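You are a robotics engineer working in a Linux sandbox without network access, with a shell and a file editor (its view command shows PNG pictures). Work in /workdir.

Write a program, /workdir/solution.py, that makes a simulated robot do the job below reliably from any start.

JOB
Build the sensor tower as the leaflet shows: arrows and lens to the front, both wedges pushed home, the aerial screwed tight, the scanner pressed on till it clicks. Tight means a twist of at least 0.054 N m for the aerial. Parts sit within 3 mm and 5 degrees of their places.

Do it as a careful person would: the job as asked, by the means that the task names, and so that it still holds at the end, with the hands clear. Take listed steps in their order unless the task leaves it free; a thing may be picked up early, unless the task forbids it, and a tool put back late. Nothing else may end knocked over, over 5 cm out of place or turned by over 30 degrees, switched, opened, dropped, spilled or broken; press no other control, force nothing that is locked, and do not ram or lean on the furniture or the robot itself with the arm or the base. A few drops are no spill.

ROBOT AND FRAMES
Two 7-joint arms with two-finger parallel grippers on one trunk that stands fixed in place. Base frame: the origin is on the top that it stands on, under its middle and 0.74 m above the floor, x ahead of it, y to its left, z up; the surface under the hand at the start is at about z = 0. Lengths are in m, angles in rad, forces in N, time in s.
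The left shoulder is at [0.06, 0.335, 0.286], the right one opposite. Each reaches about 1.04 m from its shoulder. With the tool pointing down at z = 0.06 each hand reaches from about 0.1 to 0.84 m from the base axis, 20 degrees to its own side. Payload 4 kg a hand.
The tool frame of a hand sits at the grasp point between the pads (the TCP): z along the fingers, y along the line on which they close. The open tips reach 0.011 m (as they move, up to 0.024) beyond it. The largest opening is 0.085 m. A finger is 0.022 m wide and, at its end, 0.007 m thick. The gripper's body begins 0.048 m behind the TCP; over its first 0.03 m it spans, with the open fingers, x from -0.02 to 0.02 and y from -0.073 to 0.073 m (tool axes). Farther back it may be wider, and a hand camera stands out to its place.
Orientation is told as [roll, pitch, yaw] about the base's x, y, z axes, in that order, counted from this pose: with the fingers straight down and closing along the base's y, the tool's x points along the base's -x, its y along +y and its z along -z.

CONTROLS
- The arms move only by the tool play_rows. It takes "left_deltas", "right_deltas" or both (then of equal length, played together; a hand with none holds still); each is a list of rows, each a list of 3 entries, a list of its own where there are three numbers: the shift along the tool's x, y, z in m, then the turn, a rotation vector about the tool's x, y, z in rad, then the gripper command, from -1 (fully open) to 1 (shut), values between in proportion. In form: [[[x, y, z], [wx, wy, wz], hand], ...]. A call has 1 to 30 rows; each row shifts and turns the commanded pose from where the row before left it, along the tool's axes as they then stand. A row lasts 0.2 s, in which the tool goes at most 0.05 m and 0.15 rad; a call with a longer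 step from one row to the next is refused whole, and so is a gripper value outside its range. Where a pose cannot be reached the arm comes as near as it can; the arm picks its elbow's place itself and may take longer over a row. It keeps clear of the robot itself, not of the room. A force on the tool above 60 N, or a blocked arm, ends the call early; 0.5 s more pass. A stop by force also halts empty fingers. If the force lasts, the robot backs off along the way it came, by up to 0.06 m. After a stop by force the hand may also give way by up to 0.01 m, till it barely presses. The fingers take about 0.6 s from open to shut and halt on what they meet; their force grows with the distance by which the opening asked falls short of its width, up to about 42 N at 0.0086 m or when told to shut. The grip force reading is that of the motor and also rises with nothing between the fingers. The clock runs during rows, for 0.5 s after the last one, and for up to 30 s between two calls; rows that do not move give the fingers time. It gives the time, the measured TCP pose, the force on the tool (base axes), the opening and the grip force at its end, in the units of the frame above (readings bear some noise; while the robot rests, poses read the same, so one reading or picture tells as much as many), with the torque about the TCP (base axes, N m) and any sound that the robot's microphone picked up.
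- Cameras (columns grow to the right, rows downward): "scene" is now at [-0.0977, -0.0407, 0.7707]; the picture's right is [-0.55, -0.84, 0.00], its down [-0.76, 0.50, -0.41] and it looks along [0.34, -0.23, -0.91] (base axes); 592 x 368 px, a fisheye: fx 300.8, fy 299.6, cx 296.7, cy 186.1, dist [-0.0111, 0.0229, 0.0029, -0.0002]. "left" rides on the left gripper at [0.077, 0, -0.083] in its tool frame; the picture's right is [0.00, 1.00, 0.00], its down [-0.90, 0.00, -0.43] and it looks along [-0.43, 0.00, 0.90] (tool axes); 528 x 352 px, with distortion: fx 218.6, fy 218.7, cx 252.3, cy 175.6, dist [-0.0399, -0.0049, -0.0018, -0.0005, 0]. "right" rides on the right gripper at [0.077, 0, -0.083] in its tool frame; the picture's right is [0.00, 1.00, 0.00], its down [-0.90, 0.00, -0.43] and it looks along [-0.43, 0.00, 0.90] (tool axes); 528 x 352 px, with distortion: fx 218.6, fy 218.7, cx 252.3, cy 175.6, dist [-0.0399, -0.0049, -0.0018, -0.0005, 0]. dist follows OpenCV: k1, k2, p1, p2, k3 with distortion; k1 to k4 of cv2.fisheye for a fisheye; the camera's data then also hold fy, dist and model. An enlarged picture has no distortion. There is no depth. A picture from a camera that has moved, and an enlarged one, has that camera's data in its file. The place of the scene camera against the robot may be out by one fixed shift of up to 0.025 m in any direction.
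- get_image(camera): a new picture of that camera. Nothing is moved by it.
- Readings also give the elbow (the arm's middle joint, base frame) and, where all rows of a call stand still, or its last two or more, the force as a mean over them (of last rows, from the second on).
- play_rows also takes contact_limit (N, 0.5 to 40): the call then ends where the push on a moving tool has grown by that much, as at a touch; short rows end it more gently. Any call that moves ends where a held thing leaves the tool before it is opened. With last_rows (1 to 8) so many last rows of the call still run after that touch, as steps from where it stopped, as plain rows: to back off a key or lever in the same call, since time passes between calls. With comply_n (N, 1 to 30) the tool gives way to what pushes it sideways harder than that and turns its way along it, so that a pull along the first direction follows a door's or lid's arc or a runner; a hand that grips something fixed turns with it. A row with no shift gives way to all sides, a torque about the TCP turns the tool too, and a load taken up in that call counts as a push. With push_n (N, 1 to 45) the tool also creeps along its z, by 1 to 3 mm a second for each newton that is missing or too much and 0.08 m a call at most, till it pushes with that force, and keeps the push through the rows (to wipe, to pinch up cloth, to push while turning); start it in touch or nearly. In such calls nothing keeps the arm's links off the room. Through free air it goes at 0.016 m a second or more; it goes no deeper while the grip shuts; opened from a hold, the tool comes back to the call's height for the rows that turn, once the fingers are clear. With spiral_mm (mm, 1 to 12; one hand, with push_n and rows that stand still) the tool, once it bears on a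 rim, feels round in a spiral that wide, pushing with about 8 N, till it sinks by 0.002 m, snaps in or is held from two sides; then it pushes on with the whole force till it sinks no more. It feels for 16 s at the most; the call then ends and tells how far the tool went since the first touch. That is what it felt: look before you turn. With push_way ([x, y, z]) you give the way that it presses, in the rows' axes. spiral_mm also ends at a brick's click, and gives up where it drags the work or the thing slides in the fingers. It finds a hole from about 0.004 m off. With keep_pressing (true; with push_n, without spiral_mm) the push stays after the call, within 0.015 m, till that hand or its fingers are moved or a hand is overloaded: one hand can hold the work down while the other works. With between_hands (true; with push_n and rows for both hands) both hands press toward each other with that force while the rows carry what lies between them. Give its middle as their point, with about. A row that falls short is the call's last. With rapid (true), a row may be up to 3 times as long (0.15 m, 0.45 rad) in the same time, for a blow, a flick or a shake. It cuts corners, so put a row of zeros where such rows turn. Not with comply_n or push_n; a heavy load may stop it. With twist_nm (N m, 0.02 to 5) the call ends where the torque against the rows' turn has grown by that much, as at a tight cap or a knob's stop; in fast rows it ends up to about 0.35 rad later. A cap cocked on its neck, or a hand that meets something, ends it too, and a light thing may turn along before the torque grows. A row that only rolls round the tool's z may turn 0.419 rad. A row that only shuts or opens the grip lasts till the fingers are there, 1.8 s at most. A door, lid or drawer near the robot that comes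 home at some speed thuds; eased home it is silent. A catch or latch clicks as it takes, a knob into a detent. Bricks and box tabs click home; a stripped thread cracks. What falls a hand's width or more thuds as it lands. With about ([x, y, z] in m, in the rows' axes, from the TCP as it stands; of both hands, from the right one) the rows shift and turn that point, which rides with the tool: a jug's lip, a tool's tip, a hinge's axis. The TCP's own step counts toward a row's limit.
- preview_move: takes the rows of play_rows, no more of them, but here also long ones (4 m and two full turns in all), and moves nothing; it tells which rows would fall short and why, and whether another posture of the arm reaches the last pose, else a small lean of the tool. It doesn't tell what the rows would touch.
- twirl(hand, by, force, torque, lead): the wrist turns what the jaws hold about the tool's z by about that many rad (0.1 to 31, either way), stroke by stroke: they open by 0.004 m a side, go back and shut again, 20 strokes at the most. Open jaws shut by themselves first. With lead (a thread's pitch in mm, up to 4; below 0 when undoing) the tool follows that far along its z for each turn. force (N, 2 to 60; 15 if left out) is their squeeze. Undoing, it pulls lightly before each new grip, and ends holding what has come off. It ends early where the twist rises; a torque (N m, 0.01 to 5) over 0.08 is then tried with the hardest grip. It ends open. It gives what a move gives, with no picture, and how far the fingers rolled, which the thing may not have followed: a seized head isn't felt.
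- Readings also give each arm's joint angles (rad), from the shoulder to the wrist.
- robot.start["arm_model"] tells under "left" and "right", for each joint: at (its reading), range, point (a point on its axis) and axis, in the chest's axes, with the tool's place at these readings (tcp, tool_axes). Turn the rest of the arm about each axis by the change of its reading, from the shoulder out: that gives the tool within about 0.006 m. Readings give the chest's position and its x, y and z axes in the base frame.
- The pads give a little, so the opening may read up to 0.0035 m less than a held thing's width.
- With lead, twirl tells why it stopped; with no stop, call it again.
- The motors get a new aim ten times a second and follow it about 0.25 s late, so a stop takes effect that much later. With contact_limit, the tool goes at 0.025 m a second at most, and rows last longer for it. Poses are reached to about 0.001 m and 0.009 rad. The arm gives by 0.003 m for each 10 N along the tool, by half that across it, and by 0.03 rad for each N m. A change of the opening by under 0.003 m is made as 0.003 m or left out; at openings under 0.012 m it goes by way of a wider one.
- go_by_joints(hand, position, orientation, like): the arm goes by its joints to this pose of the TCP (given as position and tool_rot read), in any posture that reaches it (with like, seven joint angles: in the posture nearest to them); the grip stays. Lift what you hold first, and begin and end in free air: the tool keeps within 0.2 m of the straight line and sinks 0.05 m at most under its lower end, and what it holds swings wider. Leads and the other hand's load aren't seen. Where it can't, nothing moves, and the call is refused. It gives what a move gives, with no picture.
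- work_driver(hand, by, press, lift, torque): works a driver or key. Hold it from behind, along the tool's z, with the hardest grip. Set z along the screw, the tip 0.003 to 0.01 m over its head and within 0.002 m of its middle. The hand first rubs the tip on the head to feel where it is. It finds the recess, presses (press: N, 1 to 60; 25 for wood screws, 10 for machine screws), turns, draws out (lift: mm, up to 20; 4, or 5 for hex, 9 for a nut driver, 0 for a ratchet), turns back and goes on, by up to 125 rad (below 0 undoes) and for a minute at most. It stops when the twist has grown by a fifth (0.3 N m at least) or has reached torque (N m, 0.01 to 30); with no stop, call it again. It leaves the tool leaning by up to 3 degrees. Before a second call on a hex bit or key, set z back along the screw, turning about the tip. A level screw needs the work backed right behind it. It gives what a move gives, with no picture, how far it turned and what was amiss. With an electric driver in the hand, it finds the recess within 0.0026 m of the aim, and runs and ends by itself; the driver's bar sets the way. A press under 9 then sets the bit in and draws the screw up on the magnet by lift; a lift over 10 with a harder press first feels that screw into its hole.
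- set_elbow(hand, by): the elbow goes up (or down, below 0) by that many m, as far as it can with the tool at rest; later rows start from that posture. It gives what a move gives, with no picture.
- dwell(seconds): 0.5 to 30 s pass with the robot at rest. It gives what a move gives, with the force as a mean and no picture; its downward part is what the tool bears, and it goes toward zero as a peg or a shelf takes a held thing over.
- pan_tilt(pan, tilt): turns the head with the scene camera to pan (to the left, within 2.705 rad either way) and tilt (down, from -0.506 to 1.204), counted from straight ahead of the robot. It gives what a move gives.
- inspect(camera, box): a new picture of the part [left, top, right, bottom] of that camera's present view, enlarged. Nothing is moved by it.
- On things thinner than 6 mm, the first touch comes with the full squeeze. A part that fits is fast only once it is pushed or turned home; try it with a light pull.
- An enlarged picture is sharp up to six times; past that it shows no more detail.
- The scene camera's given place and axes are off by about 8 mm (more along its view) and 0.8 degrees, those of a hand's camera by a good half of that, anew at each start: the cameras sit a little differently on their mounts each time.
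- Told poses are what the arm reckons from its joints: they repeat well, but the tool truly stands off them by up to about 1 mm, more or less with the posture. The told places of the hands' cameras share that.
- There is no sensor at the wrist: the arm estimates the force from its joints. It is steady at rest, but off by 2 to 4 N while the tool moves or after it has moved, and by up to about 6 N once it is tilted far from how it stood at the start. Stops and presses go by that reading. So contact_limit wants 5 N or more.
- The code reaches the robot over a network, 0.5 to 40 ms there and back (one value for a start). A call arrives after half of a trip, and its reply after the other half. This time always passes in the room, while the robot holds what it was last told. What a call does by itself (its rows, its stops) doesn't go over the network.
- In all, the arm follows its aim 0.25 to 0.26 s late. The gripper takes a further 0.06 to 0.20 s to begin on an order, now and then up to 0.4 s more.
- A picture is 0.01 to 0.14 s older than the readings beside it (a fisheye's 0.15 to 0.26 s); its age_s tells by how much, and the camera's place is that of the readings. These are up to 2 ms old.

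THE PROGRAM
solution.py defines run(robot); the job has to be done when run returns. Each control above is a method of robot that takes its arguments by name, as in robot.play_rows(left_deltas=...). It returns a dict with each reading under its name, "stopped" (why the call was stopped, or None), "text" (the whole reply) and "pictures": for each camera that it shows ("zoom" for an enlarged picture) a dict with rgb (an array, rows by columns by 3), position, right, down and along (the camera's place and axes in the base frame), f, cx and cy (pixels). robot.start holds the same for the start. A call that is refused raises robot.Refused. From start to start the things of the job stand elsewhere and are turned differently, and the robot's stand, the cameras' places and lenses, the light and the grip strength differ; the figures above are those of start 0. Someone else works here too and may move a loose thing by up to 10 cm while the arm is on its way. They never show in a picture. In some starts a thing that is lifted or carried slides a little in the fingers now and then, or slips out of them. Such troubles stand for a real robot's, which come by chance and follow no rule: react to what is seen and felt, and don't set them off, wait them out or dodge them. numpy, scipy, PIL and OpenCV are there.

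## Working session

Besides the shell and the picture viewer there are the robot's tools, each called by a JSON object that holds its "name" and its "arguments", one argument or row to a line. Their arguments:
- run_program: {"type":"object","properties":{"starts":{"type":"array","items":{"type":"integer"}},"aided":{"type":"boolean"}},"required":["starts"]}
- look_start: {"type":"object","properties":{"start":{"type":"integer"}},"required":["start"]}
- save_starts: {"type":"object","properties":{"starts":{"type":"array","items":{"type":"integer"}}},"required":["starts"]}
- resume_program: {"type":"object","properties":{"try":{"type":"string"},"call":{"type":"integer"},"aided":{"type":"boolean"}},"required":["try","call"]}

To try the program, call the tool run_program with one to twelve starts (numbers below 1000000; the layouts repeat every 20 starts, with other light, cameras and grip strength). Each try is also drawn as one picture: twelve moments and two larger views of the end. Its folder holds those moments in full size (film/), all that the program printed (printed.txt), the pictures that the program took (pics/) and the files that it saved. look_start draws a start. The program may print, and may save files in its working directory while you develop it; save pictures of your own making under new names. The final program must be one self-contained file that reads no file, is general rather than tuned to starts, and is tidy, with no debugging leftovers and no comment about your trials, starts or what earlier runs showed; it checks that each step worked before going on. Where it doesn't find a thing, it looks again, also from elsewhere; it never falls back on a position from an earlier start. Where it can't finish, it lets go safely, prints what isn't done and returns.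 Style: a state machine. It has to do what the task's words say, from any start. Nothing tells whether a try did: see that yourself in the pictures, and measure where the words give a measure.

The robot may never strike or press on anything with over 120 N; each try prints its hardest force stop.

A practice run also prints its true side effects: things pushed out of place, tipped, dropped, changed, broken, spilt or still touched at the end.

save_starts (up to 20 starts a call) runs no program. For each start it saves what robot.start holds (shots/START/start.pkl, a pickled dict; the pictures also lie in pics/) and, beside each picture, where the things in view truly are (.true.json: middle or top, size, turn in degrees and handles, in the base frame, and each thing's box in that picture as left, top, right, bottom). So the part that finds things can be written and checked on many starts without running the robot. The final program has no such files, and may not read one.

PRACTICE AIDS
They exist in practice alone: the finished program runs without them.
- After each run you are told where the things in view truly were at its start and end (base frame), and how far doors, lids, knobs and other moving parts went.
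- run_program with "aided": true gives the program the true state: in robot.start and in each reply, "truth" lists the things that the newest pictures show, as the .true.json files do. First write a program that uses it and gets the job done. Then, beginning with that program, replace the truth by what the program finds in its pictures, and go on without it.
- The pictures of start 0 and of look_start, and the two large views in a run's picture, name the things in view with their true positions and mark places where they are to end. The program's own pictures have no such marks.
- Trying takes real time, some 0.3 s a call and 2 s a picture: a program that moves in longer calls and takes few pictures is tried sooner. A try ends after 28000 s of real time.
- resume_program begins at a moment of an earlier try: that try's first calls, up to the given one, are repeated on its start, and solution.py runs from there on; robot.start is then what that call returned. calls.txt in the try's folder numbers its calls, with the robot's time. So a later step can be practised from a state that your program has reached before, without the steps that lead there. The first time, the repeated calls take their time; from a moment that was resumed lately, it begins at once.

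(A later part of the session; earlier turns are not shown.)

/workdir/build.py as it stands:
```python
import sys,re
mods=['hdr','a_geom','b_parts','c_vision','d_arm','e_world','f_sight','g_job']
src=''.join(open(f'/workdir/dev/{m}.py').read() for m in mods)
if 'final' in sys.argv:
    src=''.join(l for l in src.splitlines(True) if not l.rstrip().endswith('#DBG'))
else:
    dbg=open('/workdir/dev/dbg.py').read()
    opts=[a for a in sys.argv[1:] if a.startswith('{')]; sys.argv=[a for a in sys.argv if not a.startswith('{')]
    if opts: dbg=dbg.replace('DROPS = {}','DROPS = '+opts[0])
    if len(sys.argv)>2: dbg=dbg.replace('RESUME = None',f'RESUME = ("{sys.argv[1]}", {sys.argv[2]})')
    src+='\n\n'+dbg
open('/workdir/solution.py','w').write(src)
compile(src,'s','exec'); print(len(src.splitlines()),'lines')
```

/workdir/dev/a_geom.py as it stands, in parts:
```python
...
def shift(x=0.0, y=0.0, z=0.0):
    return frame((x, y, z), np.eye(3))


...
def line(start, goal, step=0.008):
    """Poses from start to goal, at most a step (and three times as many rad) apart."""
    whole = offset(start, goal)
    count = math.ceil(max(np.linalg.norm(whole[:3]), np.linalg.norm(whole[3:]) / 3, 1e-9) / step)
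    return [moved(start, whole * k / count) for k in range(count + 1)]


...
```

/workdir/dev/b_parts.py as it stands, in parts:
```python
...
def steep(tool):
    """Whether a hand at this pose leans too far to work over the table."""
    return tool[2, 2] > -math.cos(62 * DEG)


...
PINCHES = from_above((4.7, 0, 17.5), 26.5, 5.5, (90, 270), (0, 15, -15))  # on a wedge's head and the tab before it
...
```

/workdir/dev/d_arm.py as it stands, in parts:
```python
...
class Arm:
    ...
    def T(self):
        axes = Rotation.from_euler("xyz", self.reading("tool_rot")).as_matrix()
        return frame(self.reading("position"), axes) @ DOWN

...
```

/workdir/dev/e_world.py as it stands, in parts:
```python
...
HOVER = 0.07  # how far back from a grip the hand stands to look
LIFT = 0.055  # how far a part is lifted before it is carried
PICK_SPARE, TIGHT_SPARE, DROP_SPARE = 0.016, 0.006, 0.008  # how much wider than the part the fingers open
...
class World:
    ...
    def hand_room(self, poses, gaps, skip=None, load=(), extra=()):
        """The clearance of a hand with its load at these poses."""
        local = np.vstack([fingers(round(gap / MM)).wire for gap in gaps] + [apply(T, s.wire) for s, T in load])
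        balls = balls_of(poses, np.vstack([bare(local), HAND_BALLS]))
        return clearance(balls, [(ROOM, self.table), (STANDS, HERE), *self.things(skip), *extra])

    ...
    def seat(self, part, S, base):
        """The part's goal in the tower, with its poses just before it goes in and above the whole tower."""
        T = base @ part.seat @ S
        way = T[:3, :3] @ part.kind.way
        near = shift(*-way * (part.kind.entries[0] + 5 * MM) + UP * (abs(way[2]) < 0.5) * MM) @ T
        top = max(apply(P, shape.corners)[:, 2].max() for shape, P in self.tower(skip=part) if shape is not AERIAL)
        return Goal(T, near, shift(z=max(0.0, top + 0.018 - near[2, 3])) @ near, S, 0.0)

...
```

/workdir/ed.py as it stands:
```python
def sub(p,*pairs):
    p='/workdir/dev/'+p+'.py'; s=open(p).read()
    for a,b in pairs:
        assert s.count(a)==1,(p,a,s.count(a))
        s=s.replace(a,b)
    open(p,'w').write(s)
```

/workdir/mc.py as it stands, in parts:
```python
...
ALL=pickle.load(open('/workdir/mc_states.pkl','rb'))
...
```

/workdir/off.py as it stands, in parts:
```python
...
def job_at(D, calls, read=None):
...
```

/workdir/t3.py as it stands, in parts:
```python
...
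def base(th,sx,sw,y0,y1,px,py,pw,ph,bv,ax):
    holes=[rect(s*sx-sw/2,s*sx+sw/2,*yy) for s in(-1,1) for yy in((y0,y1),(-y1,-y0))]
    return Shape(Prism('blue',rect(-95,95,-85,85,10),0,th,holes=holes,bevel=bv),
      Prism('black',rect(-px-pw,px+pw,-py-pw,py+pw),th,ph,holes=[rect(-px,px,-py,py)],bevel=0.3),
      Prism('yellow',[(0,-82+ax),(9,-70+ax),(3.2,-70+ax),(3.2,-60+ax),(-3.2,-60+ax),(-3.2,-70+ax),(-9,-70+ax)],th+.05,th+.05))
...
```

```bash
cd /workdir && cat dev/e_world.py
```

```text
# ---------------------------------------------------------------- the workplace and the planning

# The table top with the walls behind it and to its left, in the table's frame.
ROOM = Shape(block(-900, 500, -900, 700, -200, -1), block(400, 600, -900, 700, 0, 1500),
             block(-900, 600, 600, 800, 0, 1500))
HOVER = 0.07  # how far back from a grip the hand stands to look
LIFT = 0.055  # how far a part is lifted before it is carried
PICK_SPARE, TIGHT_SPARE, DROP_SPARE = 0.016, 0.006, 0.008  # how much wider than the part the fingers open
MARGIN = 0.016  # the room that the arm keeps on its way
NUDGE = 0.035  # how far the tower is pushed at a time
Stop = collections.namedtuple("Stop", "T q swivel postures")  # postures: q, and those on the ways in and out
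Hold = collections.namedtuple("Hold", "arm grip pick cost")
Goal = collections.namedtuple("Goal", "T near over turn cost")  # turn: against the seat; None on the table
Plan = collections.namedtuple("Plan", "arm grip pick place goal")
Push = collections.namedtuple("Push", "arm start end shape by")  # the shut fingers shift a shape by so much


class Trouble(Exception):
    """Something didn't go as planned."""


class Part:
    """A part of the kit. T is where it lies while it is loose; `spot` where it sits on the base once built in."""

    def __init__(self, name, kind, seat, mates, berth):
        self.name, self.kind, self.shape = name, KINDS[kind], KINDS[kind].shape
        self.seat, self.mates, self.berth = seat, mates, berth
        self.T, self.spot, self.done = None, None, False
        self.leads = []  # where it is to be looked for: pairs of a place and a reach
        self.doubts = collections.Counter()  # how often each pair of an arm and a grip has failed on it

    def lose(self, T, reach=0.1):
        """Forgets where the part is; it is likely within reach of T."""
        self.T, self.spot, self.berth, self.done = None, None, None, False
        self.leads = [(np.minimum(apply(T, self.shape.middle), (1, 1, 0.06)), reach)]


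def balls_of(poses, local):
    """Balls carried along by each of these poses."""
    return np.vstack([np.c_[apply(T, local[:, :3]), local[:, 3]] for T in poses])


def clearance(balls, items):
    """The least distance, up to 0.03, between the balls and the items."""
    least = 0.03
    for shape, T in items:
        local, margin = apply(inv(T), balls[:, :3]), balls[:, 3:] + max(least, 0)
        near = np.all((local > shape.box[0] - margin) & (local < shape.box[1] + margin), axis=1)
        if near.any():
            least = min(least, shape.distance(local[near], balls[near, 3]).min())
    return least


def effort(stop):
    """What a Stop costs for the hand's lean and the arm's posture."""
    lean = lean_of(stop.T @ DOWN)
    return (1.5 * lean + 0.25 * (lean > 0.1) + 3 * max(0, lean - 0.8) + abs(stop.swivel)
            + 4 * max(0, abs(stop.q[0]) - 1.9) + 2 * max(0, 0.9 - stop.q[3]) + 2 * (stop.q[5] < 0))


def cheapest(edges, revise, tries):
    """The cheapest path from node 0 to node 1, or None. The costs of the edges are only first guesses:
    `revise` tells what an edge costs besides, and is asked for those alone that matter."""
    pairs, revised = np.array([(0, 0), (1, 1), *edges]), set()
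    costs = np.full((pairs.max() + 1,) * 2, math.inf)
    costs[tuple(pairs[2:].T)] = np.array(list(edges.values())) + 1e-6
    for _ in range(tries):
        totals, before = dijkstra(costs, indices=0, return_predecessors=True)
        if np.isinf(totals[1]):
            return None
        path = [1]
        while path[0]:
            path.insert(0, int(before[path[0]]))
        unknown = [edge for edge in zip(path, path[1:]) if edge not in revised]
        if not unknown:
            return path
        for edge in unknown:
            revised.add(edge)
            costs[edge] += revise(*edge)
            if np.isinf(costs[edge]):
                edges[edge] = math.inf
                break
    return None


class World:
    """What is known of the things on the table, and the moves that keep clear of them."""

    def __init__(self, arms):
        self.arms = arms
        self.table = self.leaflet = self.holder = self.base = None
        self.parts = [Part(*step) for step in STEPS]

    def tower(self, names=None, skip=None):
        """The base and what is built in, in the base's frame."""
        named = [("base", BASE, HERE)] + [(p.name, p.shape, p.spot) for p in self.parts
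                                          if p.spot is not None and p is not skip]
        return [(shape, T) for name, shape, T in named if names is None or name in names]

    def on_roof(self):
        return [part for part in self.parts if part.done and part.shape in (WEDGE, AERIAL, SCANNER)]

    def stock(self):
        """What still stands in the holder, and the holder, in the holder's frame."""
        return [(HOLDER, HERE)] + [(p.shape, p.berth) for p in self.parts if p.berth is not None]

    def set_holder(self, T):
        self.holder = levelled(T)
        for part in self.parts:
            if part.berth is not None:
                part.T = self.holder @ part.berth

    def around(self, skip=None):
        """All things on the table but the tower and the part to skip."""
        things = [(COLUMN, HERE), (LEAFLET, self.leaflet), (HOLDER, self.holder)]
        things += [(p.shape, p.T) for p in self.parts if p is not skip and p.spot is None]
        return [(shape, T) for shape, T in things if T is not None]

    def things(self, skip=None):
        return self.around(skip) + (placed(self.tower(skip=skip), self.base) if self.base is not None else [])

    def on_table(self, spots):
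        return np.all(np.abs(spots - self.table[:2, 3]) < (0.4, 0.6), axis=1)

    def hand_room(self, poses, gaps, skip=None, load=(), extra=()):
        """The clearance of a hand with its load at these poses."""
        local = np.vstack([fingers(round(gap / MM)).wire for gap in gaps] + [apply(T, s.wire) for s, T in load])
        balls = balls_of(poses, np.vstack([bare(local), HAND_BALLS]))
        return clearance(balls, [(ROOM, self.table), (STANDS, HERE), *self.things(skip), *extra])

    def arm_room(self, arm, q, parked=True):
        """The clearance of an arm in these postures from the room and from the other arm."""
        def body(chain, q):
            return np.vstack([chain.links(q), balls_of(chain.forward(q)[0], HAND_BALLS)])

        other = self.arms[arm is self.arms[0]]
        mine, theirs = body(arm.chain, q), body(other.chain, (other.PARKED if parked else other.q)[None])
        between = np.linalg.norm(mine[:, None, :3] - theirs[:, :3], axis=2) - mine[:, 3:] - theirs[:, 3]
        fixed = [(ROOM, self.table), (COLUMN, HERE), (LEAFLET, self.leaflet)]
        return min(between.min() - 0.02, clearance(arm.chain.links(q), fixed), clearance(mine, fixed[:1]) + 0.01)

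    def stops(self, arm, chains):
        """For each chain of poses, a Stop at its first pose if the arm reaches all of them alike, else None."""
        chains = np.array(chains)
        found = [None] * len(chains)
        for swivel in arm.SWIVELS:
            todo = [k for k, stop in enumerate(found) if stop is None]
            if todo:
                q, ok = arm.chain.inverse(chains[todo].reshape(-1, 4, 4), swivel)
                q, ok = q.reshape(len(todo), -1, 7), ok.reshape(len(todo), -1)
                for k, postures, reached in zip(todo, q, ok):
                    if reached.all() and np.ptp(postures, axis=0).max() < 1.2:
                        found[k] = Stop(chains[k, 0], postures[0], swivel, postures)
        return found

    def posture(self, arm, T, swivel=0.0):
        for each in (swivel, *arm.SWIVELS):
            q, ok = arm.chain.inverse([T], each)
            if ok[0]:
                return q[0]
        return None

    def vantages(self, arm, target, distance, count):
        """Postures, as unlike as can be, in which the hand's camera faces the target from about this far."""
        for far in (distance, distance + 0.07, distance + 0.14):
            tools = [turn(z=yaw * DEG) @ DOWN for yaw in range(0, 360, 15)]
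            tools = [shift(*target - apply(T @ arm.lens, (0, 0, far))) @ T for T in tools]
            found = [stop.q for stop in self.stops(arm, [[T] for T in tools]) if stop and abs(stop.q[6]) < 2.2
                     and min(self.hand_room([stop.T], [FULL_GAP]), self.arm_room(arm, stop.q[None])) > 0.02]
            if len(found) > count:
                found.sort(key=lambda q: q[6])
                return [found[k] for k in np.linspace(0, len(found) - 1, count).astype(int)]
        return []

    def seat(self, part, S, base):
        """The part's goal in the tower, with its poses just before it goes in and above the whole tower."""
        T = base @ part.seat @ S
        way = T[:3, :3] @ part.kind.way
        near = shift(*-way * (part.kind.entries[0] + 5 * MM) + UP * (abs(way[2]) < 0.5) * MM) @ T
        top = max(apply(P, shape.corners)[:, 2].max() for shape, P in self.tower(skip=part) if shape is not AERIAL)
        return Goal(T, near, shift(z=max(0.0, top + 0.018 - near[2, 3])) @ near, S, 0.0)

    def free_spots(self, part, count=6):
        """Places on the table, handy for both arms, where the part can be put down."""
        spots = np.mgrid[0.1:0.55:0.03, -0.5:0.52:0.03].reshape(2, -1).T
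        spots = spots[np.all(np.abs(spots - self.table[:2, 3]) < (0.3, 0.5), axis=1)]
        balls = np.c_[spots, np.full(len(spots), 0.02), np.full(len(spots), part.shape.radius)]
        room = np.min([shape.distance(apply(inv(T), balls[:, :3]), balls[:, 3])
                       for shape, T in [(STANDS, HERE), *self.things(part)]], axis=0)
        reach = np.array([np.linalg.norm(spots - arm.chain.points[1, :2], axis=1) for arm in self.arms])
        costs = np.abs(reach - 0.42).min(0) + 2 * np.maximum(reach.max(0) - 0.62, 0) - 6 * np.minimum(room, 0.09)
        chosen = []
        for k in np.argsort(costs):
            if room[k] > 0.005 and all(np.linalg.norm(spots[k] - spot) > 0.08 for spot, _ in chosen):
                chosen.append((spots[k], 2 * costs[k]))
        return chosen[:count]

    def opening(self, part, T, width):
        """How wide the fingers open for a pick at T, and the room that they have. In a tight place they open less."""
        poses = [*line(T, T @ shift(z=-HOVER), 0.012), *line(T, shift(z=LIFT) @ T, 0.014)[1:]]
        for spare, most in ((PICK_SPARE, math.inf), (TIGHT_SPARE, 0.002)):
            gap = min(width + spare, FULL_GAP)
            room = min(most, self.hand_room(poses, [width, gap], part))
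            if room > 0.002:
                break
        return gap, room

    def risk(self, part, arm, grip, stop, goal=None):
        """What the lack of room costs at a Stop, for building in at this goal or else for picking and putting down."""
        back = stop.T @ shift(z=-HOVER)
        if goal is None:
            hand = self.opening(part, stop.T, grip.width)[1] - 0.5 * MM
        else:
            poses = [*line(stop.T, back, 0.012), *line(stop.T, goal.near @ grip.T)]
            hand = self.hand_room(poses, [grip.width, min(grip.width + DROP_SPARE, FULL_GAP)], part) - 0.3 * MM
        links = self.arm_room(arm, stop.postures) if hand > 0 else 0
        return 80 * (max(0, 0.008 - hand) + max(0, 0.02 - links)) if links > 0 else math.inf

    def picks(self, part, lies, arm, grips):
        """The pairs of a grip and a Stop with which this arm reaches the part where it lies."""
        starts = part.kind.turns if part.kind.round else [HERE]
        tools = [(grip, lies @ S @ grip.T) for grip in grips for S in starts]
        tools = [(grip, T) for grip, T in tools if not steep(T) and self.hand_room([T], [grip.width], part) > 0]
        stops = self.stops(arm, [(T, T @ shift(z=-HOVER), shift(z=LIFT) @ T) for _, T in tools])
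        return [(grip, stop) for (grip, _), stop in zip(tools, stops) if stop]

    def places(self, arm, grips, goals):
        """For each grip, the pairs of a goal and a Stop with which this arm reaches it."""
        tools = [(grip, goal) for grip in grips for goal in goals if not steep(goal.T @ grip.T)]
        stops = self.stops(arm, [(goal.T @ grip.T, goal.over @ grip.T, goal.T @ grip.T @ shift(z=-HOVER))
                                 for grip, goal in tools])
        found = collections.defaultdict(list)
        for (grip, goal), stop in zip(tools, stops):
            if stop:
                found[grip].append((goal, stop))
        return found

    def seats(self, part):
        return [self.seat(part, S, self.base) for S in part.kind.turns]

    def entry(self, part, T):
        """The goal that a part at T is lined up with and how far it is from that; else None and infinity."""
        goal = min(self.seats(part), key=lambda goal: apart(goal.T, T)[1])
        by = offset(goal.T, T)
        short = -by[:3] @ part.kind.way
        if np.linalg.norm(by[:3] + short * part.kind.way) > 0.004 or np.linalg.norm(by[3:]) > 10 * DEG:
            return None, math.inf
        return goal, abs(short)

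    def in_place(self, part, T, within):
        """Whether a part at T sits this near to its place."""
        goal = self.entry(part, T)[0]
        if goal is None:
            return False
        distance, angle = apart(goal.T, T)
        return distance < within and (lean_of(T) if part.kind.round else angle) < 4.5 * DEG

    def landings(self, part):
        """Goals on the table, in all the ways that the part can be laid down."""
        found = [(flat(*spot, 0, yaw * DEG) @ T, cost) for spot, cost in self.free_spots(part)
                 for yaw in range(0, 360, 30) for T in part.kind.rests]
        return [Goal(T, shift(z=0.01) @ T, shift(z=LIFT) @ T, None, cost) for T, cost in found]

    def holds(self, part, grips, active):
        """The ways to get hold of a loose part with these grips."""
        return [Hold(arm, grip, stop, grip.cost + 0.5 * part.doubts[arm, grip] + 0.3 * (arm is not active)
                     + effort(stop) + 0.05 * np.abs(stop.q - arm.q).max())
                for arm in self.arms for grip, stop in self.picks(part, part.T, arm, grips)]

    def hemmed_in(self, part, holds):
        return all(self.risk(part, *hold[:3]) == math.inf for hold in holds)

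    def direct(self, part, holds):
        """The best Plan that leads from one of these holds straight to the part's seat, or None."""
        def risk(plan, stop, goal):
            if id(stop) not in risks:
                risks[id(stop)] = self.risk(part, plan.arm, plan.grip, stop, goal)
            return risks[id(stop)]

        risks, queue, seats = {}, [], self.seats(part)
        places = {arm: self.places(arm, {hold.grip for hold in holds if hold.arm is arm}, seats) for arm in self.arms}
        for arm, grip, pick, cost in holds:
            for goal, place in places[arm][grip]:
                total = (cost + effort(place) + 0.15 * np.abs(place.q - pick.q).max()
                         + 0.2 * abs(place.q[6]) * (part.shape is AERIAL))
                queue.append((total, len(queue), False, Plan(arm, grip, pick, place, goal)))
        heapq.heapify(queue)
        while queue and queue[0][0] < math.inf:
            cost, number, checked, plan = heapq.heappop(queue)
            if checked:
                return plan
            cost += risk(plan, plan.place, plan.goal) + (0 if part.T is None else risk(plan, plan.pick, None))
            heapq.heappush(queue, (cost, number, True, plan))
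        return None

    def staged(self, part, holds):
        """The first Plan of the best chain of put-downs that leads from one of these holds to the part's seat."""
        def link(a, b, cost, *stop):
            edges[numbers[a], numbers[b]] = cost
            steps[numbers[a], numbers[b]] = stop

        def revise(a, b):
            return self.risk(part, *steps[a, b][:4]) if steps[a, b] else 0

        if part.T is not None and self.hemmed_in(part, holds):
            return None
        kind, landings, seats = part.kind, self.landings(part), self.seats(part)
        numbers, edges, steps = collections.defaultdict(itertools.count(2).__next__, start=0, end=1), {}, {}
        places = {arm: self.places(arm, kind.all_grips, landings) for arm in self.arms}
        for k, (arm, grip, pick, cost) in enumerate(holds):
            link("start", ("first", k), cost, *(() if part.T is None else (arm, grip, pick)))
            for goal, stop in places[arm][grip]:
                link(("first", k), id(goal), 2 + goal.cost + effort(stop), arm, grip, stop, None, goal)
        for arm in self.arms:
            for grip, reached in places[arm].items():
                cost = grip.cost + 0.5 * part.doubts[arm, grip]
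                for goal, stop in reached:
                    link(id(goal), (arm, grip), cost + effort(stop), arm, grip, stop)
                    link((arm, grip), id(goal), 2 + goal.cost + effort(stop), arm, grip, stop)
            for grip, reached in self.places(arm, kind.grips, seats).items():
                for goal, stop in reached:
                    link((arm, grip), id(goal), effort(stop), arm, grip, stop, goal)
                    link(id(goal), "end", 0)
        path = cheapest(edges, revise, 5000)
        if path is None:
            return None
        arm, grip, place, _, goal = steps[path[1], path[2]]
        return Plan(arm, grip, steps[0, path[1]][2] if steps[0, path[1]] else None, place, goal)

    def slides(self, part):
        """The shifts along the table that are free for a part, with their costs. Loose parts may give way."""
        points, others, spot = apply(part.T, part.shape.wire), self.things(part), self.free_spots(part)[0][0]
        fixed = [(shape, T) for shape, T in others if not any(T is p.T and p.berth is None for p in self.parts)]
        least = np.clip(clearance(bare(points), fixed) - 0.002, -0.005, -0.002)
        for yaw in range(0, 360, 4):
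            bumped = False
            for by in np.arange(0.01, 0.3, 0.01)[:, None] * turn(z=yaw * DEG)[:3, 0]:
                there = points + by
                if clearance(bare(there), fixed) < least or not self.on_table((there + 0.1 * by)[:, :2]).all():
                    break
                room, length = clearance(bare(there), others), np.linalg.norm(by)
                bumped |= room < least
                if length > 0.025:
                    yield np.linalg.norm(there[:, :2].mean(0) - spot) + 2 * length - 50 * room + 0.3 * bumped, by

    def push(self, shape, T, slides, free):
        """The cheapest Push of a thing at T by one of these slides, or None. `free` tells whether the hand has room
        at some poses once the thing has made a slide."""
        points, middle = apply(T, shape.wire), apply(T, shape.middle)
        chance, pushes = np.random.default_rng(0), []
        for cost, by in slides:
            way, side = unit(by), np.cross(UP, unit(by))
            for aside, x, y, roll in chance.normal(0, (0.15, 0.25, 0.25, 9), (12, 4)):
                tip = middle + aside * np.ptp(points @ side) * side - (((middle - points) @ way).max() + 0.02) * way
                tip[2] = points[:, 2].min() + 0.003 + 0.012 * math.hypot(x, y)
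                start = pose(tip, (x, y, 0)) @ turn(z=roll) @ DOWN @ shift(z=-protrusion(0))
                pushes.append((cost + 3 * abs(aside) + math.hypot(x, y), start, by))
        for _, start, by in sorted(pushes, key=lambda push: push[0]):
            end = shift(*by + 0.01 * unit(by)) @ start
            chain = [start, start @ shift(z=-HOVER), end, end @ shift(z=-HOVER)]
            if self.hand_room(line(*chain[:2]), [0]) > MM and free(line(start, end) + line(*chain[2:]), by):
                for arm in self.arms:
                    stop = self.stops(arm, [chain])[0]
                    if stop and self.arm_room(arm, stop.postures) > 0.005:
                        return Push(arm, stop, end, shape, by)
        return None

    def shove(self, part):
        """A Push that brings a hemmed-in part towards the open, or None."""
        return self.push(part.shape, part.T, self.slides(part), lambda poses, _: self.hand_room(poses, [0], part) > MM)

    def shifted(self, by):
        """The workplace as it would be with the tower shifted."""
        other = copy.copy(self)
        other.base = shift(*by) @ self.base
        return other

    def make_room(self, part, pushes):
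        """The first of so many Pushes on the roof, or else the base, that free a part from the tower, or None."""
        def grippable(world):
            return not world.hemmed_in(part, world.holds(part, part.kind.all_grips, None))

        def helps(world):
            return (clearance(bare(apply(world.base, BASE.wire)), self.around()) > 0
                    and (grippable(world) or pushes > 1 and world.shove(part)))

        if grippable(self):
            return None
        shape, spot = self.tower(["base", "roof"])[-1]
        towards = unit(apply(part.T, part.shape.middle) - self.base[:3, 3])
        slides = [(way @ towards, NUDGE * way) for way in np.array(SIDES) @ levelled(self.base)[:3, :3].T
                  if helps(self.shifted(pushes * NUDGE * way))]
        return self.push(shape, self.base @ spot, 16 * slides,
                         lambda poses, by: self.shifted(by).hand_room(poses, [0]) > MM)

    def route(self, arm, goal, gap, part=None, load=()):
        """Postures that lead from the arm's own to `goal` in straight lines of the joints, or None."""
        def room(q):
            return min(self.hand_room(arm.chain.forward(q)[0], [gap], part, load),
                       self.arm_room(arm, q, parked=False) + 0.01)

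        def sweep(a, b):
            return np.abs(b - a) @ (0.7, 0.7, 0.4, 0.6, 0.3, 0.35, 0.12)

        def revise(a, b):
            """A leg has to keep the full margin, except next to an end that has less."""
            q = np.linspace(nodes[a], nodes[b], 2 + int(sweep(nodes[a], nodes[b]) / 0.02))
            slope = 2 * MM * np.arange(-1, len(q) - 1)
            need = np.minimum(MARGIN, np.minimum(rooms[a] + slope, rooms[b] + slope[::-1]))
            return 0 if all(room(q[need == each]) > each for each in np.unique(need)[::-1]) else math.inf

        def raised(q):
            T = arm.chain.forward(q[None])[0][0]
            above, ok = arm.chain.inverse([shift(z=z) @ T for z in (0.03, 0.07, 0.12, 0.2)], q[2])
            high = [q - (0, up, 0, 0, 0, 0, 0) for up in (0.25, 0.6)] + [np.r_[q[0], 0, 0, 1.6, 0, 1.5, q[6]]]
            return [p for p in above[ok] if np.abs(p - q).max() < 1.2] + high

        nodes, chance = [arm.q, goal], np.random.default_rng(0)
        rooms, edges = [room(q[None]) for q in nodes], {}
        more = raised(arm.q) + raised(goal) + [(arm.q + goal) / 2 + (0, up, 0, bend, 0, -up - bend, 0) for up, bend
                                               in ((-0.15, 0), (-0.35, 0), (-0.35, 0.4), (-0.35, -0.4), (-0.7, 0))]
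        for _ in range(4):
            for q in more:
                if np.all((q > arm.chain.limits[0] + 0.05) & (q < arm.chain.limits[1] - 0.05)):
                    free = room(q[None])
                    if free > min(MARGIN, max(min(rooms[:2]), 0.004)):
                        nodes.append(q)
                        rooms.append(free)
            for a, b in itertools.permutations(range(len(nodes)), 2):
                edges.setdefault((a, b), 0.15 + sweep(nodes[a], nodes[b]) + 20 * max(0, MARGIN - rooms[b]))
            path = cheapest(edges, revise, 150)
            if path:
                return [nodes[k] for k in path[1:]]
            more = [q + chance.normal(0, spread, 7)
                    for q in (arm.q, goal, arm.PARKED) for spread in (0.1, 0.3, 0.5) * 4]
        return None
```

```bash
cd /workdir && cat > /tmp/e.py <<'EOF'
exec(open('ed.py').read())
sub('e_world', ("""        tools = [(grip, T) for grip, T in tools if not steep(T) and self.hand_room([T], [grip.width], part) > 0]
""", """        tools = [(grip, T) for grip, T in tools
                 if not steep(T) and self.hand_room([T], [grip.width + TIGHT_SPARE], part) > 0]
"""))
EOF
python /tmp/e.py && cat t66.py | head -40; cat off.py; sed -n 1,60p mc.py
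```

```text
exec(open('mc.py').read().split("if __name__=='__main__' and")[0])
def plot(w,part,extra=()):
    im=np.full((700,700,3),255,np.uint8); f=lambda p:(np.c_[350-(p[:,1]-0.05)*900,620-p[:,0]*900]).astype(int)
    for (s,T),c in [(x,(120,120,120)) for x in [(STANDS,HERE),*w.things(part)]]+[((part.shape,part.T),(0,0,255))]+[(x,(0,160,0)) for x in extra]:
        for a,b in zip(f(apply(T,s.a)),f(apply(T,s.b))): cv2.line(im,tuple(map(int,a)),tuple(map(int,b)),c,1)
    return im
if __name__=='__main__' and 't66' in sys.argv[0]:
  ims=[]
  for seed in map(int,sys.argv[1:]):
    lay,job,part=case(seed); w=job.world
    holds=w.holds(part,part.kind.all_grips,None); S=list(w.slides(part))
    print(seed,part.name,len(holds),'holds, hemmed',w.hemmed_in(part,holds),len(S),'slides', 'base',P6(w.base))
    for n in (1,2,3):
      print('  ',n,[(np.round(way[:2],1).tolist(),round(float(clearance(bare(apply(o.base, BASE.wire)), w.around())),3),'H' if o.hemmed_in(part,o.holds(part,part.kind.all_grips,None)) else 'free') for way in np.array(SIDES) @ levelled(w.base)[:3, :3].T for o in [w.shifted(n*NUDGE*way)]])
    ims.append(plot(w,part))
  cv2.imwrite('m.png',cv2.resize(np.hstack(ims),None,fx=.75,fy=.75,interpolation=cv2.INTER_AREA))
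# offline helper: rebuild a Job at a `choose` snapshot
exec(open('/workdir/show.py').read().split("if __name__")[0])
class FakeRobot:
    class Refused(Exception): pass
def job_at(D, calls, read=None):
    r=FakeRobot(); r.start=D['start']; job=Job(r)
    s=[s for s in D['states'] if s['calls']==calls][-1]
    vars(job.world).update(s['world']); vars(job.sight).update(s['sight'])
    for p,d in zip(job.world.parts,s['parts']): vars(p).update(d)
    for a,d in zip(job.arms,s['arms']): vars(a).update(d)
    job.arm={a.name:a for a in job.arms}.get(s['arm'])
    v=[v for v in D['views'] if v['n']<=(read or calls)][-1]; job.link.reply=v['read']
    return job
# Monte Carlo of the planner after a drop. usage: mc.py SEED COUNT [parts]
import os; os.environ['OMP_NUM_THREADS']=os.environ['OPENBLAS_NUM_THREADS']='1'
exec(open('/workdir/off.py').read())
import time
cv2.setNumThreads(1)
if not os.path.exists('/workdir/mc_states.pkl'):
    out={}
    for run in sorted(glob.glob('/workdir/runs/0[234][0-9]_start*/dbg.pkl')):
        name=run.split('/')[-2]; lay=int(name.split('start')[1])%20
        if lay in out or int(name[:3]) not in (28,29,38,45): continue
        D=pickle.load(open(run,'rb')); first={}
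        for s in D['states']:
            k=next((i for i,p in enumerate(s['parts']) if not p['done']),None)
            if k is not None and k not in first and s['parts'][k]['T'] is not None: first[k]=s
        if len(first)==11:
            st={k:v for k,v in D['start'].items()}
            out[lay]=dict(start=st,states=list(first.values()),views=[dict(n=0,read={k:v for k,v in st.items() if k!='pictures'})])
    pickle.dump(out,open('/workdir/mc_states.pkl','wb')); print(sorted(out))
ALL=pickle.load(open('/workdir/mc_states.pkl','rb'))
UPS={'gyro module':[UP,-UP,*SIDES],'left wall':SIDES[:2],'right wall':SIDES[:2],'rear panel':SIDES[:2],'front panel':SIDES[:2],
 'camera':[UP,-UP,*SIDES[1:],(0,.9,.42)],'roof':[UP,UP,(0.14,0,-1),(0,.18,-1)],'left wedge':[*SIDES[:2],*SIDES[:2],UP,SIDES[3]],'right wedge':[*SIDES[:2],*SIDES[:2],UP,SIDES[3]],
 'aerial':[(1,0,.04)],'scanner':[UP,-UP,(1,0,0)]}
def case(seed,ks=range(11)):
    rng=np.random.default_rng(seed); lay=rng.choice(sorted(ALL)); k=rng.choice(list(ks)); D=ALL[lay]
    job=job_at(D,D['states'][k]['calls']); w=job.world; part=w.parts[k]
    for a in job.arms: job.link.reply[f'{a.name}_joint angles']=a.PARKED.copy()
    a,b=apply(part.T,part.shape.middle),apply(w.base@part.seat,part.shape.middle); part.berth=None
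    for i in range(3000):
        p=a+(b-a)*rng.uniform()+rng.normal(0,(.06 if part.kind.round else .04)+i*2e-4,3); ups=UPS[part.name]
        T=flat(p[0],p[1],0,rng.uniform(0,6.3))@resting(part.shape,ups[rng.integers(len(ups))])
        if clearance(bare(apply(T,part.shape.cloud[::5])),[(STANDS,HERE),*w.things(part)])>0.0005 and w.on_table(p[None,:2])[0]: break
    part.T=T; return lay,job,part
def solve(job,part):
    w=job.world; log=[]
    for _ in range(8):
        if w.direct(part,w.holds(part,part.kind.grips,None)): return log+['direct']
        if w.staged(part,w.holds(part,part.kind.all_grips,None)): return log+['staged']
        p=w.make_room(part,1) or w.shove(part) or w.make_room(part,2) or w.make_room(part,3)
        if p is None: return log+['DEAD']
        if p.shape is part.shape: part.T=shift(*p.by)@part.T; log.append('shove')
        else: w.base=shift(*p.by)@w.base; log.append('tower')
    return log+['LOOP']
if __name__=='__main__' and len(sys.argv)>2 and 'mc.py' in sys.argv[0]:
    for seed in range(int(sys.argv[1]),int(sys.argv[1])+int(sys.argv[2])):
        lay,job,part=case(seed,eval(sys.argv[3]) if len(sys.argv)>3 else range(11)); T=part.T; t=time.time()
        try: r=solve(job,part)
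        except Exception as e: r=['ERROR',repr(e)]
        print(seed,lay,part.name.replace(' ','_'),np.round(apply(T,part.shape.middle)[:2],3),'up',np.round(T[2,:3],1)+0,'|',*r,round(time.time()-t),flush=True)
```

```bash
cd /workdir && python build.py && cat > t68.py <<'EOF'
exec(open('/workdir/mc.py').read().split("if __name__=='__main__' and")[0])
# the pinch poses with and without the prefilter, on every stored layout
def old_picks(w,part,lies,arm,grips):
    tools=[(g,lies@g.T) for g in grips if not steep(lies@g.T)]
    stops=w.stops(arm,[(T,T@shift(z=-HOVER),shift(z=LIFT)@T) for _,T in tools])
    return [(g,s) for (g,_),s in zip(tools,stops) if s]
for lay,D in sorted(ALL.items()):
    out=[]
    for k in (7,8):
        job=job_at(D,D['states'][k]['calls']); w=job.world; part=w.parts[k]; part.spot=part.seat@shift(x=.013); part.T=None
        gap=PINCHES[0].width+.026+.012
        n=lambda f:sum(w.hand_room(line(s.T,s.T@shift(z=-HOVER)),[gap],part)>0 for a in job.arms for g,s in f(part,w.base@part.seat,a,PINCHES))
        out+=[(n(w.picks),n(lambda *a:old_picks(w,*a)))]
    print(lay,out)
EOF
python t68.py
```

```text
2417 lines
0 [(np.int64(12), np.int64(12)), (np.int64(12), np.int64(12))]
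1 [(np.int64(12), np.int64(12)), (np.int64(12), np.int64(12))]
2 [(np.int64(12), np.int64(12)), (np.int64(12), np.int64(12))]
3 [(np.int64(12), np.int64(12)), (np.int64(12), np.int64(12))]
4 [(np.int64(12), np.int64(12)), (np.int64(12), np.int64(12))]
5 [(np.int64(12), np.int64(12)), (np.int64(12), np.int64(12))]
6 [(np.int64(12), np.int64(12)), (np.int64(12), np.int64(12))]
7 [(np.int64(12), np.int64(12)), (np.int64(12), np.int64(12))]
8 [(np.int64(12), np.int64(12)), (np.int64(12), np.int64(12))]
9 [(np.int64(12), np.int64(12)), (np.int64(12), np.int64(12))]
10 [(np.int64(12), np.int64(12)), (np.int64(12), np.int64(12))]
11 [(np.int64(12), np.int64(12)), (np.int64(12), np.int64(12))]
12 [(np.int64(12), np.int64(12)), (np.int64(12), np.int64(12))]
13 [(np.int64(12), np.int64(12)), (np.int64(12), np.int64(12))]
14 [(np.int64(12), np.int64(12)), (np.int64(12), np.int64(12))]
15 [(np.int64(12), np.int64(12)), (np.int64(12), np.int64(12))]
16 [(np.int64(10), np.int64(10)), (np.int64(12), np.int64(12))]
17 [(np.int64(12), np.int64(12)), (np.int64(12), np.int64(12))]
18 [(np.int64(12), np.int64(12)), (np.int64(12), np.int64(12))]
19 [(np.int64(12), np.int64(12)), (np.int64(12), np.int64(12))]
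```

```bash
cd /workdir && python build.py "{'aerial':1.0,'seed':11}"
```

```text
2417 lines
```

{"name": "run_program", "arguments": {
  "starts": [221,222,223,224,225,226,227,228],
  "aided": true
}}

```text
start 221: the program ran to its end; ended at 1111 s after 544 calls; force stops 0; side effects: none; picture: runs/049_start221/film.png
truly, at the start (base frame, m): tower base middle [0.251, 0.092, 0.011], turned -102.0 degrees; gyro module middle [0.0, 0.116, 0.011], turned 135.0 degrees; tabbed side wall middle [0.269, 0.354, 0.07], turned -94.0 degrees; tabbed side wall middle [0.318, 0.351, 0.07], turned -94.0 degrees; notched front panel middle [0.169, 0.361, 0.047], turned -94.0 degrees; windowed rear panel middle [0.219, 0.358, 0.047], turned -94.0 degrees; camera middle [0.087, -0.083, 0.015], turned 111.0 degrees; roof plate middle [0.253, -0.117, 0.012], turned -91.0 degrees; wedge middle [0.217, -0.293, 0.013], turned -88.0 degrees; wedge middle [0.347, -0.202, 0.013], turned -80.0 degrees; laser scanner middle [0.082, 0.103, 0.024], turned -77.0 degrees; aerial middle [0.287, 0.261, 0.055], turned -94.0 degrees; leaflet middle [0.478, 0.017, 0.133], turned -92.0 degrees; panel holder middle [0.243, 0.341, 0.017], turned -94.0 degrees
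truly, at the end (base frame, m): tower base middle [0.251, 0.092, 0.011], turned -102.0 degrees; tabbed side wall middle [0.242, 0.048, 0.063], turned 168.0 degrees; tabbed side wall middle [0.261, 0.137, 0.063], turned 168.0 degrees; notched front panel middle [0.207, 0.102, 0.052], turned 78.0 degrees; windowed rear panel middle [0.295, 0.083, 0.052], turned -102.0 degrees; camera middle [0.202, 0.103, 0.071], turned -102.0 degrees; roof plate middle [0.251, 0.092, 0.099], turned -102.0 degrees; wedge middle [0.241, 0.046, 0.112], turned -102.0 degrees; wedge middle [0.261, 0.139, 0.112], turned 78.0 degrees; laser scanner middle [0.251, 0.092, 0.123], turned -92.0 degrees; aerial middle [0.285, 0.028, 0.145], turned 74.0 degrees
carry: INDUCED drop of the aerial in carry
The tower is built.
calls 544 cpu 125

start 222: the program ran to its end; ended at 777 s after 402 calls; force stops 0; side effects: none; picture: runs/049_start222/film.png
truly, at the start (base frame, m): tower base middle [0.31, -0.067, 0.011], turned -86.0 degrees; gyro module middle [0.097, -0.195, 0.011], turned -145.0 degrees; tabbed side wall middle [0.367, 0.205, 0.07], turned -93.0 degrees; tabbed side wall middle [0.417, 0.202, 0.07], turned -93.0 degrees; notched front panel middle [0.267, 0.209, 0.047], turned -93.0 degrees; windowed rear panel middle [0.317, 0.207, 0.047], turned -93.0 degrees; camera middle [0.179, -0.134, 0.015], turned -66.0 degrees; roof plate middle [0.35, -0.278, 0.012], turned -95.0 degrees; wedge middle [0.219, -0.282, 0.013], turned -124.0 degrees; wedge middle [0.333, -0.449, 0.013], turned -100.0 degrees; laser scanner middle [0.106, 0.017, 0.024], turned -103.0 degrees; aerial middle [0.387, 0.112, 0.055], turned -93.0 degrees; leaflet middle [0.572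, -0.132, 0.133], turned -88.0 degrees; panel holder middle [0.341, 0.191, 0.017], turned -93.0 degrees
truly, at the end (base frame, m): tower base middle [0.311, -0.064, 0.011], turned -86.0 degrees; tabbed side wall middle [0.314, -0.109, 0.063], turned -176.0 degrees; tabbed side wall middle [0.308, -0.019, 0.063], turned -176.0 degrees; notched front panel middle [0.266, -0.067, 0.052], turned -86.0 degrees; camera middle [0.26, -0.067, 0.071], turned -86.0 degrees; roof plate middle [0.311, -0.063, 0.099], turned -86.0 degrees; wedge middle [0.308, -0.015, 0.112], turned 94.0 degrees; wedge middle [0.314, -0.112, 0.112], turned -87.0 degrees; laser scanner middle [0.311, -0.063, 0.123], turned -159.0 degrees; aerial middle [0.361, -0.116, 0.145], turned -83.0 degrees
lower: INDUCED drop of the aerial in lower
The tower is built.
calls 402 cpu 59

start 223: the program ran to its end; ended at 843 s after 434 calls; force stops 0; side effects: none; picture: runs/049_start223/film.png
truly, at the start (base frame, m): tower base middle [0.276, 0.034, 0.011], turned -94.0 degrees; gyro module middle [0.081, 0.046, 0.011], turned 120.0 degrees; tabbed side wall middle [0.379, 0.325, 0.07], turned -87.0 degrees; tabbed side wall middle [0.429, 0.327, 0.07], turned -87.0 degrees; notched front panel middle [0.28, 0.32, 0.047], turned -87.0 degrees; windowed rear panel middle [0.33, 0.322, 0.047], turned -87.0 degrees; camera middle [0.079, -0.098, 0.015], turned 135.0 degrees; roof plate middle [0.371, -0.173, 0.012], turned -99.0 degrees; wedge middle [0.322, -0.317, 0.013], turned -118.0 degrees; wedge middle [0.261, -0.246, 0.013], turned -95.0 degrees; laser scanner middle [0.191, 0.2, 0.024], turned -101.0 degrees; aerial middle [0.409, 0.234, 0.055], turned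 -87.0 degrees; leaflet middle [0.572, -0.026, 0.133], turned -92.0 degrees; panel holder middle [0.355, 0.309, 0.017], turned -87.0 degrees
truly, at the end (base frame, m): tower base middle [0.272, 0.033, 0.011], turned -93.0 degrees; tabbed side wall middle [0.27, -0.012, 0.063], turned 176.0 degrees; tabbed side wall middle [0.275, 0.078, 0.063], turned 177.0 degrees; notched front panel middle [0.227, 0.036, 0.052], turned -93.0 degrees; windowed rear panel middle [0.317, 0.03, 0.052], turned -93.0 degrees; camera middle [0.222, 0.036, 0.071], turned -94.0 degrees; roof plate middle [0.272, 0.033, 0.099], turned -93.0 degrees; wedge middle [0.275, 0.08, 0.112], turned 87.0 degrees; wedge middle [0.269, -0.016, 0.112], turned -94.0 degrees; laser scanner middle [0.272, 0.033, 0.123], turned -101.0 degrees; aerial middle [0.315, -0.026, 0.145], turned 68.0 degrees
carry: INDUCED drop of the aerial in carry
lower: the hand was stopped: stopped in row 6 (left hand): the force on the tool changed by as much as was asked; the commanded pose now lies on the row's line, as far along as the tool got
The tower is built.
calls 434 cpu 74

start 224: the program ran to its end; ended at 904 s after 476 calls; force stops 0; side effects: none; picture: runs/049_start224/film.png
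truly, at the start (base frame, m): tower base middle [0.29, -0.009, 0.011], turned -89.0 degrees; gyro module middle [0.131, -0.133, 0.011], turned -97.0 degrees; tabbed side wall middle [0.382, 0.219, 0.07], turned -93.0 degrees; tabbed side wall middle [0.432, 0.216, 0.07], turned -93.0 degrees; notched front panel middle [0.282, 0.223, 0.047], turned -93.0 degrees; windowed rear panel middle [0.332, 0.221, 0.047], turned -93.0 degrees; camera middle [0.056, -0.113, 0.015], turned 13.0 degrees; roof plate middle [0.356, -0.217, 0.012], turned -80.0 degrees; wedge middle [0.267, -0.348, 0.013], turned -79.0 degrees; wedge middle [0.248, -0.235, 0.013], turned -100.0 degrees; laser scanner middle [0.106, 0.004, 0.024], turned -85.0 degrees; aerial middle [0.403, 0.126, 0.055], turned -93.0 degrees; leaflet middle [0.584, -0.005, 0.133], turned -90.0 degrees; panel holder middle [0.357, 0.205, 0.017], turned -93.0 degrees
truly, at the end (base frame, m): tower base middle [0.291, -0.01, 0.011], turned -89.0 degrees; gyro module middle [0.291, -0.01, 0.028], turned -89.0 degrees; tabbed side wall middle [0.291, -0.055, 0.063], turned -179.0 degrees; tabbed side wall middle [0.29, 0.035, 0.063], turned -179.0 degrees; notched front panel middle [0.245, -0.011, 0.052], turned -89.0 degrees; windowed rear panel middle [0.336, -0.009, 0.052], turned -89.0 degrees; camera middle [0.24, -0.01, 0.071], turned -89.0 degrees; roof plate middle [0.29, -0.01, 0.099], turned -89.0 degrees; wedge middle [0.291, -0.058, 0.112], turned -89.0 degrees; wedge middle [0.289, 0.038, 0.112], turned 91.0 degrees; laser scanner middle [0.29, -0.01, 0.123], turned -69.0 degrees; aerial middle [0.338, -0.065, 0.145], turned -81.0 degrees
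carry: the arm was stopped: stopped (left hand): the held thing left the tool; the commanded pose is now the measured one
lower: INDUCED drop of the aerial in lower
The tower is built.
calls 476 cpu 90

start 225: the program ran to its end; ended at 766 s after 391 calls; force stops 0; side effects: none; picture: runs/049_start225/film.png
truly, at the start (base frame, m): tower base middle [0.368, 0.085, 0.011], turned -80.0 degrees; gyro module middle [0.178, -0.062, 0.011], turned 19.0 degrees; tabbed side wall middle [0.308, 0.393, 0.07], turned -83.0 degrees; tabbed side wall middle [0.357, 0.399, 0.07], turned -83.0 degrees; notched front panel middle [0.208, 0.38, 0.047], turned -83.0 degrees; windowed rear panel middle [0.258, 0.387, 0.047], turned -83.0 degrees; camera middle [0.169, 0.043, 0.015], turned -140.0 degrees; roof plate middle [0.371, -0.127, 0.012], turned -84.0 degrees; wedge middle [0.238, -0.235, 0.013], turned -88.0 degrees; wedge middle [0.485, -0.197, 0.013], turned -65.0 degrees; laser scanner middle [0.2, 0.211, 0.024], turned -80.0 degrees; aerial middle [0.344, 0.305, 0.055], turned -83.0 degrees; leaflet middle [0.584, 0.095, 0.133], turned -90.0 degrees; panel holder middle [0.285, 0.375, 0.017], turned -83.0 degrees
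truly, at the end (base frame, m): tower base middle [0.368, 0.086, 0.011], turned -80.0 degrees; tabbed side wall middle [0.376, 0.042, 0.063], turned -170.0 degrees; tabbed side wall middle [0.36, 0.131, 0.063], turned -170.0 degrees; notched front panel middle [0.324, 0.079, 0.052], turned -80.0 degrees; windowed rear panel middle [0.412, 0.094, 0.052], turned -80.0 degrees; camera middle [0.318, 0.078, 0.071], turned -80.0 degrees; roof plate middle [0.368, 0.087, 0.099], turned -79.0 degrees; wedge middle [0.377, 0.04, 0.112], turned -80.0 degrees; wedge middle [0.36, 0.134, 0.112], turned 100.0 degrees; laser scanner middle [0.368, 0.087, 0.123], turned -85.0 degrees; aerial middle [0.424, 0.04, 0.145], turned -117.0 degrees
lift: INDUCED drop of the aerial in lift
The tower is built.
calls 391 cpu 62

start 226: the program ran to its end; ended at 989 s after 510 calls; force stops 0; side effects: none; picture: runs/049_start226/film.png
truly, at the start (base frame, m): tower base middle [0.316, -0.083, 0.011], turned 178.0 degrees; gyro module middle [0.151, -0.241, 0.011], turned 132.0 degrees; tabbed side wall middle [0.345, 0.246, 0.07], turned -79.0 degrees; tabbed side wall middle [0.394, 0.255, 0.07], turned -79.0 degrees; notched front panel middle [0.247, 0.226, 0.047], turned -79.0 degrees; windowed rear panel middle [0.296, 0.236, 0.047], turned -79.0 degrees; camera middle [0.174, -0.08, 0.015], turned 80.0 degrees; roof plate middle [0.358, -0.274, 0.012], turned -97.0 degrees; wedge middle [0.247, -0.387, 0.013], turned -64.0 degrees; wedge middle [0.418, -0.43, 0.013], turned -93.0 degrees; laser scanner middle [0.153, 0.076, 0.024], turned -88.0 degrees; aerial middle [0.388, 0.16, 0.055], turned -79.0 degrees; leaflet middle [0.572, -0.048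, 0.133], turned -89.0 degrees; panel holder middle [0.324, 0.226, 0.017], turned -79.0 degrees
truly, at the end (base frame, m): tower base middle [0.318, -0.084, 0.011], turned 177.0 degrees; tabbed side wall middle [0.273, -0.082, 0.063], turned -93.0 degrees; tabbed side wall middle [0.363, -0.086, 0.063], turned -93.0 degrees; windowed rear panel middle [0.315, -0.129, 0.052], turned 177.0 degrees; camera middle [0.32, -0.034, 0.071], turned 177.0 degrees; roof plate middle [0.318, -0.084, 0.099], turned 177.0 degrees; wedge middle [0.366, -0.086, 0.112], turned -2.0 degrees; wedge middle [0.27, -0.081, 0.112], turned 177.0 degrees; laser scanner middle [0.318, -0.084, 0.123], turned -103.0 degrees; aerial middle [0.259, -0.127, 0.145], turned 34.0 degrees
lower: INDUCED drop of the aerial in lower
lower: the hand was stopped: stopped in row 6 (right hand): the force on the tool changed by as much as was asked; the commanded pose now lies on the row's line, as far along as the tool got
grasp: the scanner isn't between the fingers
The tower is built.
calls 510 cpu 108

start 227: the program ran to its end; ended at 876 s after 469 calls; force stops 0; side effects: none; picture: runs/049_start227/film.png
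truly, at the start (base frame, m): tower base middle [0.269, -0.074, 0.011], turned -91.0 degrees; gyro module middle [0.418, -0.04, 0.011], turned -93.0 degrees; tabbed side wall middle [0.383, 0.23, 0.07], turned -90.0 degrees; tabbed side wall middle [0.433, 0.23, 0.07], turned -90.0 degrees; notched front panel middle [0.283, 0.231, 0.047], turned -90.0 degrees; windowed rear panel middle [0.333, 0.231, 0.047], turned -90.0 degrees; camera middle [0.101, -0.142, 0.015], turned 173.0 degrees; roof plate middle [0.34, -0.277, 0.012], turned -87.0 degrees; wedge middle [0.299, -0.42, 0.013], turned -105.0 degrees; wedge middle [0.482, -0.351, 0.013], turned -52.0 degrees; laser scanner middle [0.267, 0.071, 0.024], turned -100.0 degrees; aerial middle [0.408, 0.138, 0.055], turned -90.0 degrees; leaflet middle [0.584, -0.055, 0.133], turned -90.0 degrees; panel holder middle [0.358, 0.216, 0.017], turned -90.0 degrees
truly, at the end (base frame, m): tower base middle [0.269, -0.074, 0.011], turned -91.0 degrees; gyro module middle [0.269, -0.074, 0.028], turned -91.0 degrees; tabbed side wall middle [0.268, -0.12, 0.063], turned 179.0 degrees; tabbed side wall middle [0.268, -0.03, 0.063], turned 179.0 degrees; notched front panel middle [0.223, -0.074, 0.052], turned -91.0 degrees; windowed rear panel middle [0.313, -0.075, 0.052], turned -91.0 degrees; camera middle [0.218, -0.074, 0.071], turned -91.0 degrees; roof plate middle [0.268, -0.075, 0.099], turned -90.0 degrees; wedge middle [0.267, -0.123, 0.112], turned -90.0 degrees; wedge middle [0.268, -0.027, 0.112], turned 90.0 degrees; laser scanner middle [0.268, -0.075, 0.123], turned -130.0 degrees; aerial middle [0.313, -0.131, 0.145], turned -120.0 degrees
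carry: INDUCED drop of the aerial in carry
The tower is built.
calls 469 cpu 69

start 228: the program ran to its end; ended at 853 s after 439 calls; force stops 0; side effects: none; picture: runs/049_start228/film.png
truly, at the start (base frame, m): tower base middle [0.339, 0.088, 0.011], turned -91.0 degrees; gyro module middle [0.069, -0.085, 0.011], turned -110.0 degrees; tabbed side wall middle [0.381, 0.31, 0.07], turned -89.0 degrees; tabbed side wall middle [0.431, 0.311, 0.07], turned -89.0 degrees; notched front panel middle [0.281, 0.31, 0.047], turned -89.0 degrees; windowed rear panel middle [0.331, 0.31, 0.047], turned -89.0 degrees; camera middle [0.239, -0.09, 0.015], turned -4.0 degrees; roof plate middle [0.391, -0.164, 0.012], turned -86.0 degrees; wedge middle [0.226, -0.289, 0.013], turned -114.0 degrees; wedge middle [0.408, -0.308, 0.013], turned -97.0 degrees; laser scanner middle [0.161, 0.111, 0.024], turned -90.0 degrees; aerial middle [0.406, 0.219, 0.055], turned -89.0 degrees; leaflet middle [0.582, 0.037, 0.133], turned -89.0 degrees; panel holder middle [0.356, 0.295, 0.017], turned -89.0 degrees
truly, at the end (base frame, m): tower base middle [0.338, 0.081, 0.011], turned -92.0 degrees; tabbed side wall middle [0.336, 0.036, 0.063], turned 178.0 degrees; tabbed side wall middle [0.339, 0.126, 0.063], turned 178.0 degrees; notched front panel middle [0.293, 0.083, 0.052], turned -92.0 degrees; windowed rear panel middle [0.383, 0.079, 0.052], turned -92.0 degrees; camera middle [0.288, 0.083, 0.071], turned -92.0 degrees; roof plate middle [0.338, 0.081, 0.099], turned -92.0 degrees; wedge middle [0.34, 0.129, 0.112], turned 88.0 degrees; wedge middle [0.336, 0.033, 0.112], turned -93.0 degrees; laser scanner middle [0.338,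 0.081, 0.123], turned -102.0 degrees; aerial middle [0.382, 0.024, 0.145], turned -31.0 degrees
lower: INDUCED drop of the aerial in lower
lower: the hand was stopped: stopped in row 6 (right hand): the force on the tool changed by as much as was asked; the commanded pose now lies on the row's line, as far along as the tool got
The tower is built.
calls 439 cpu 74
```

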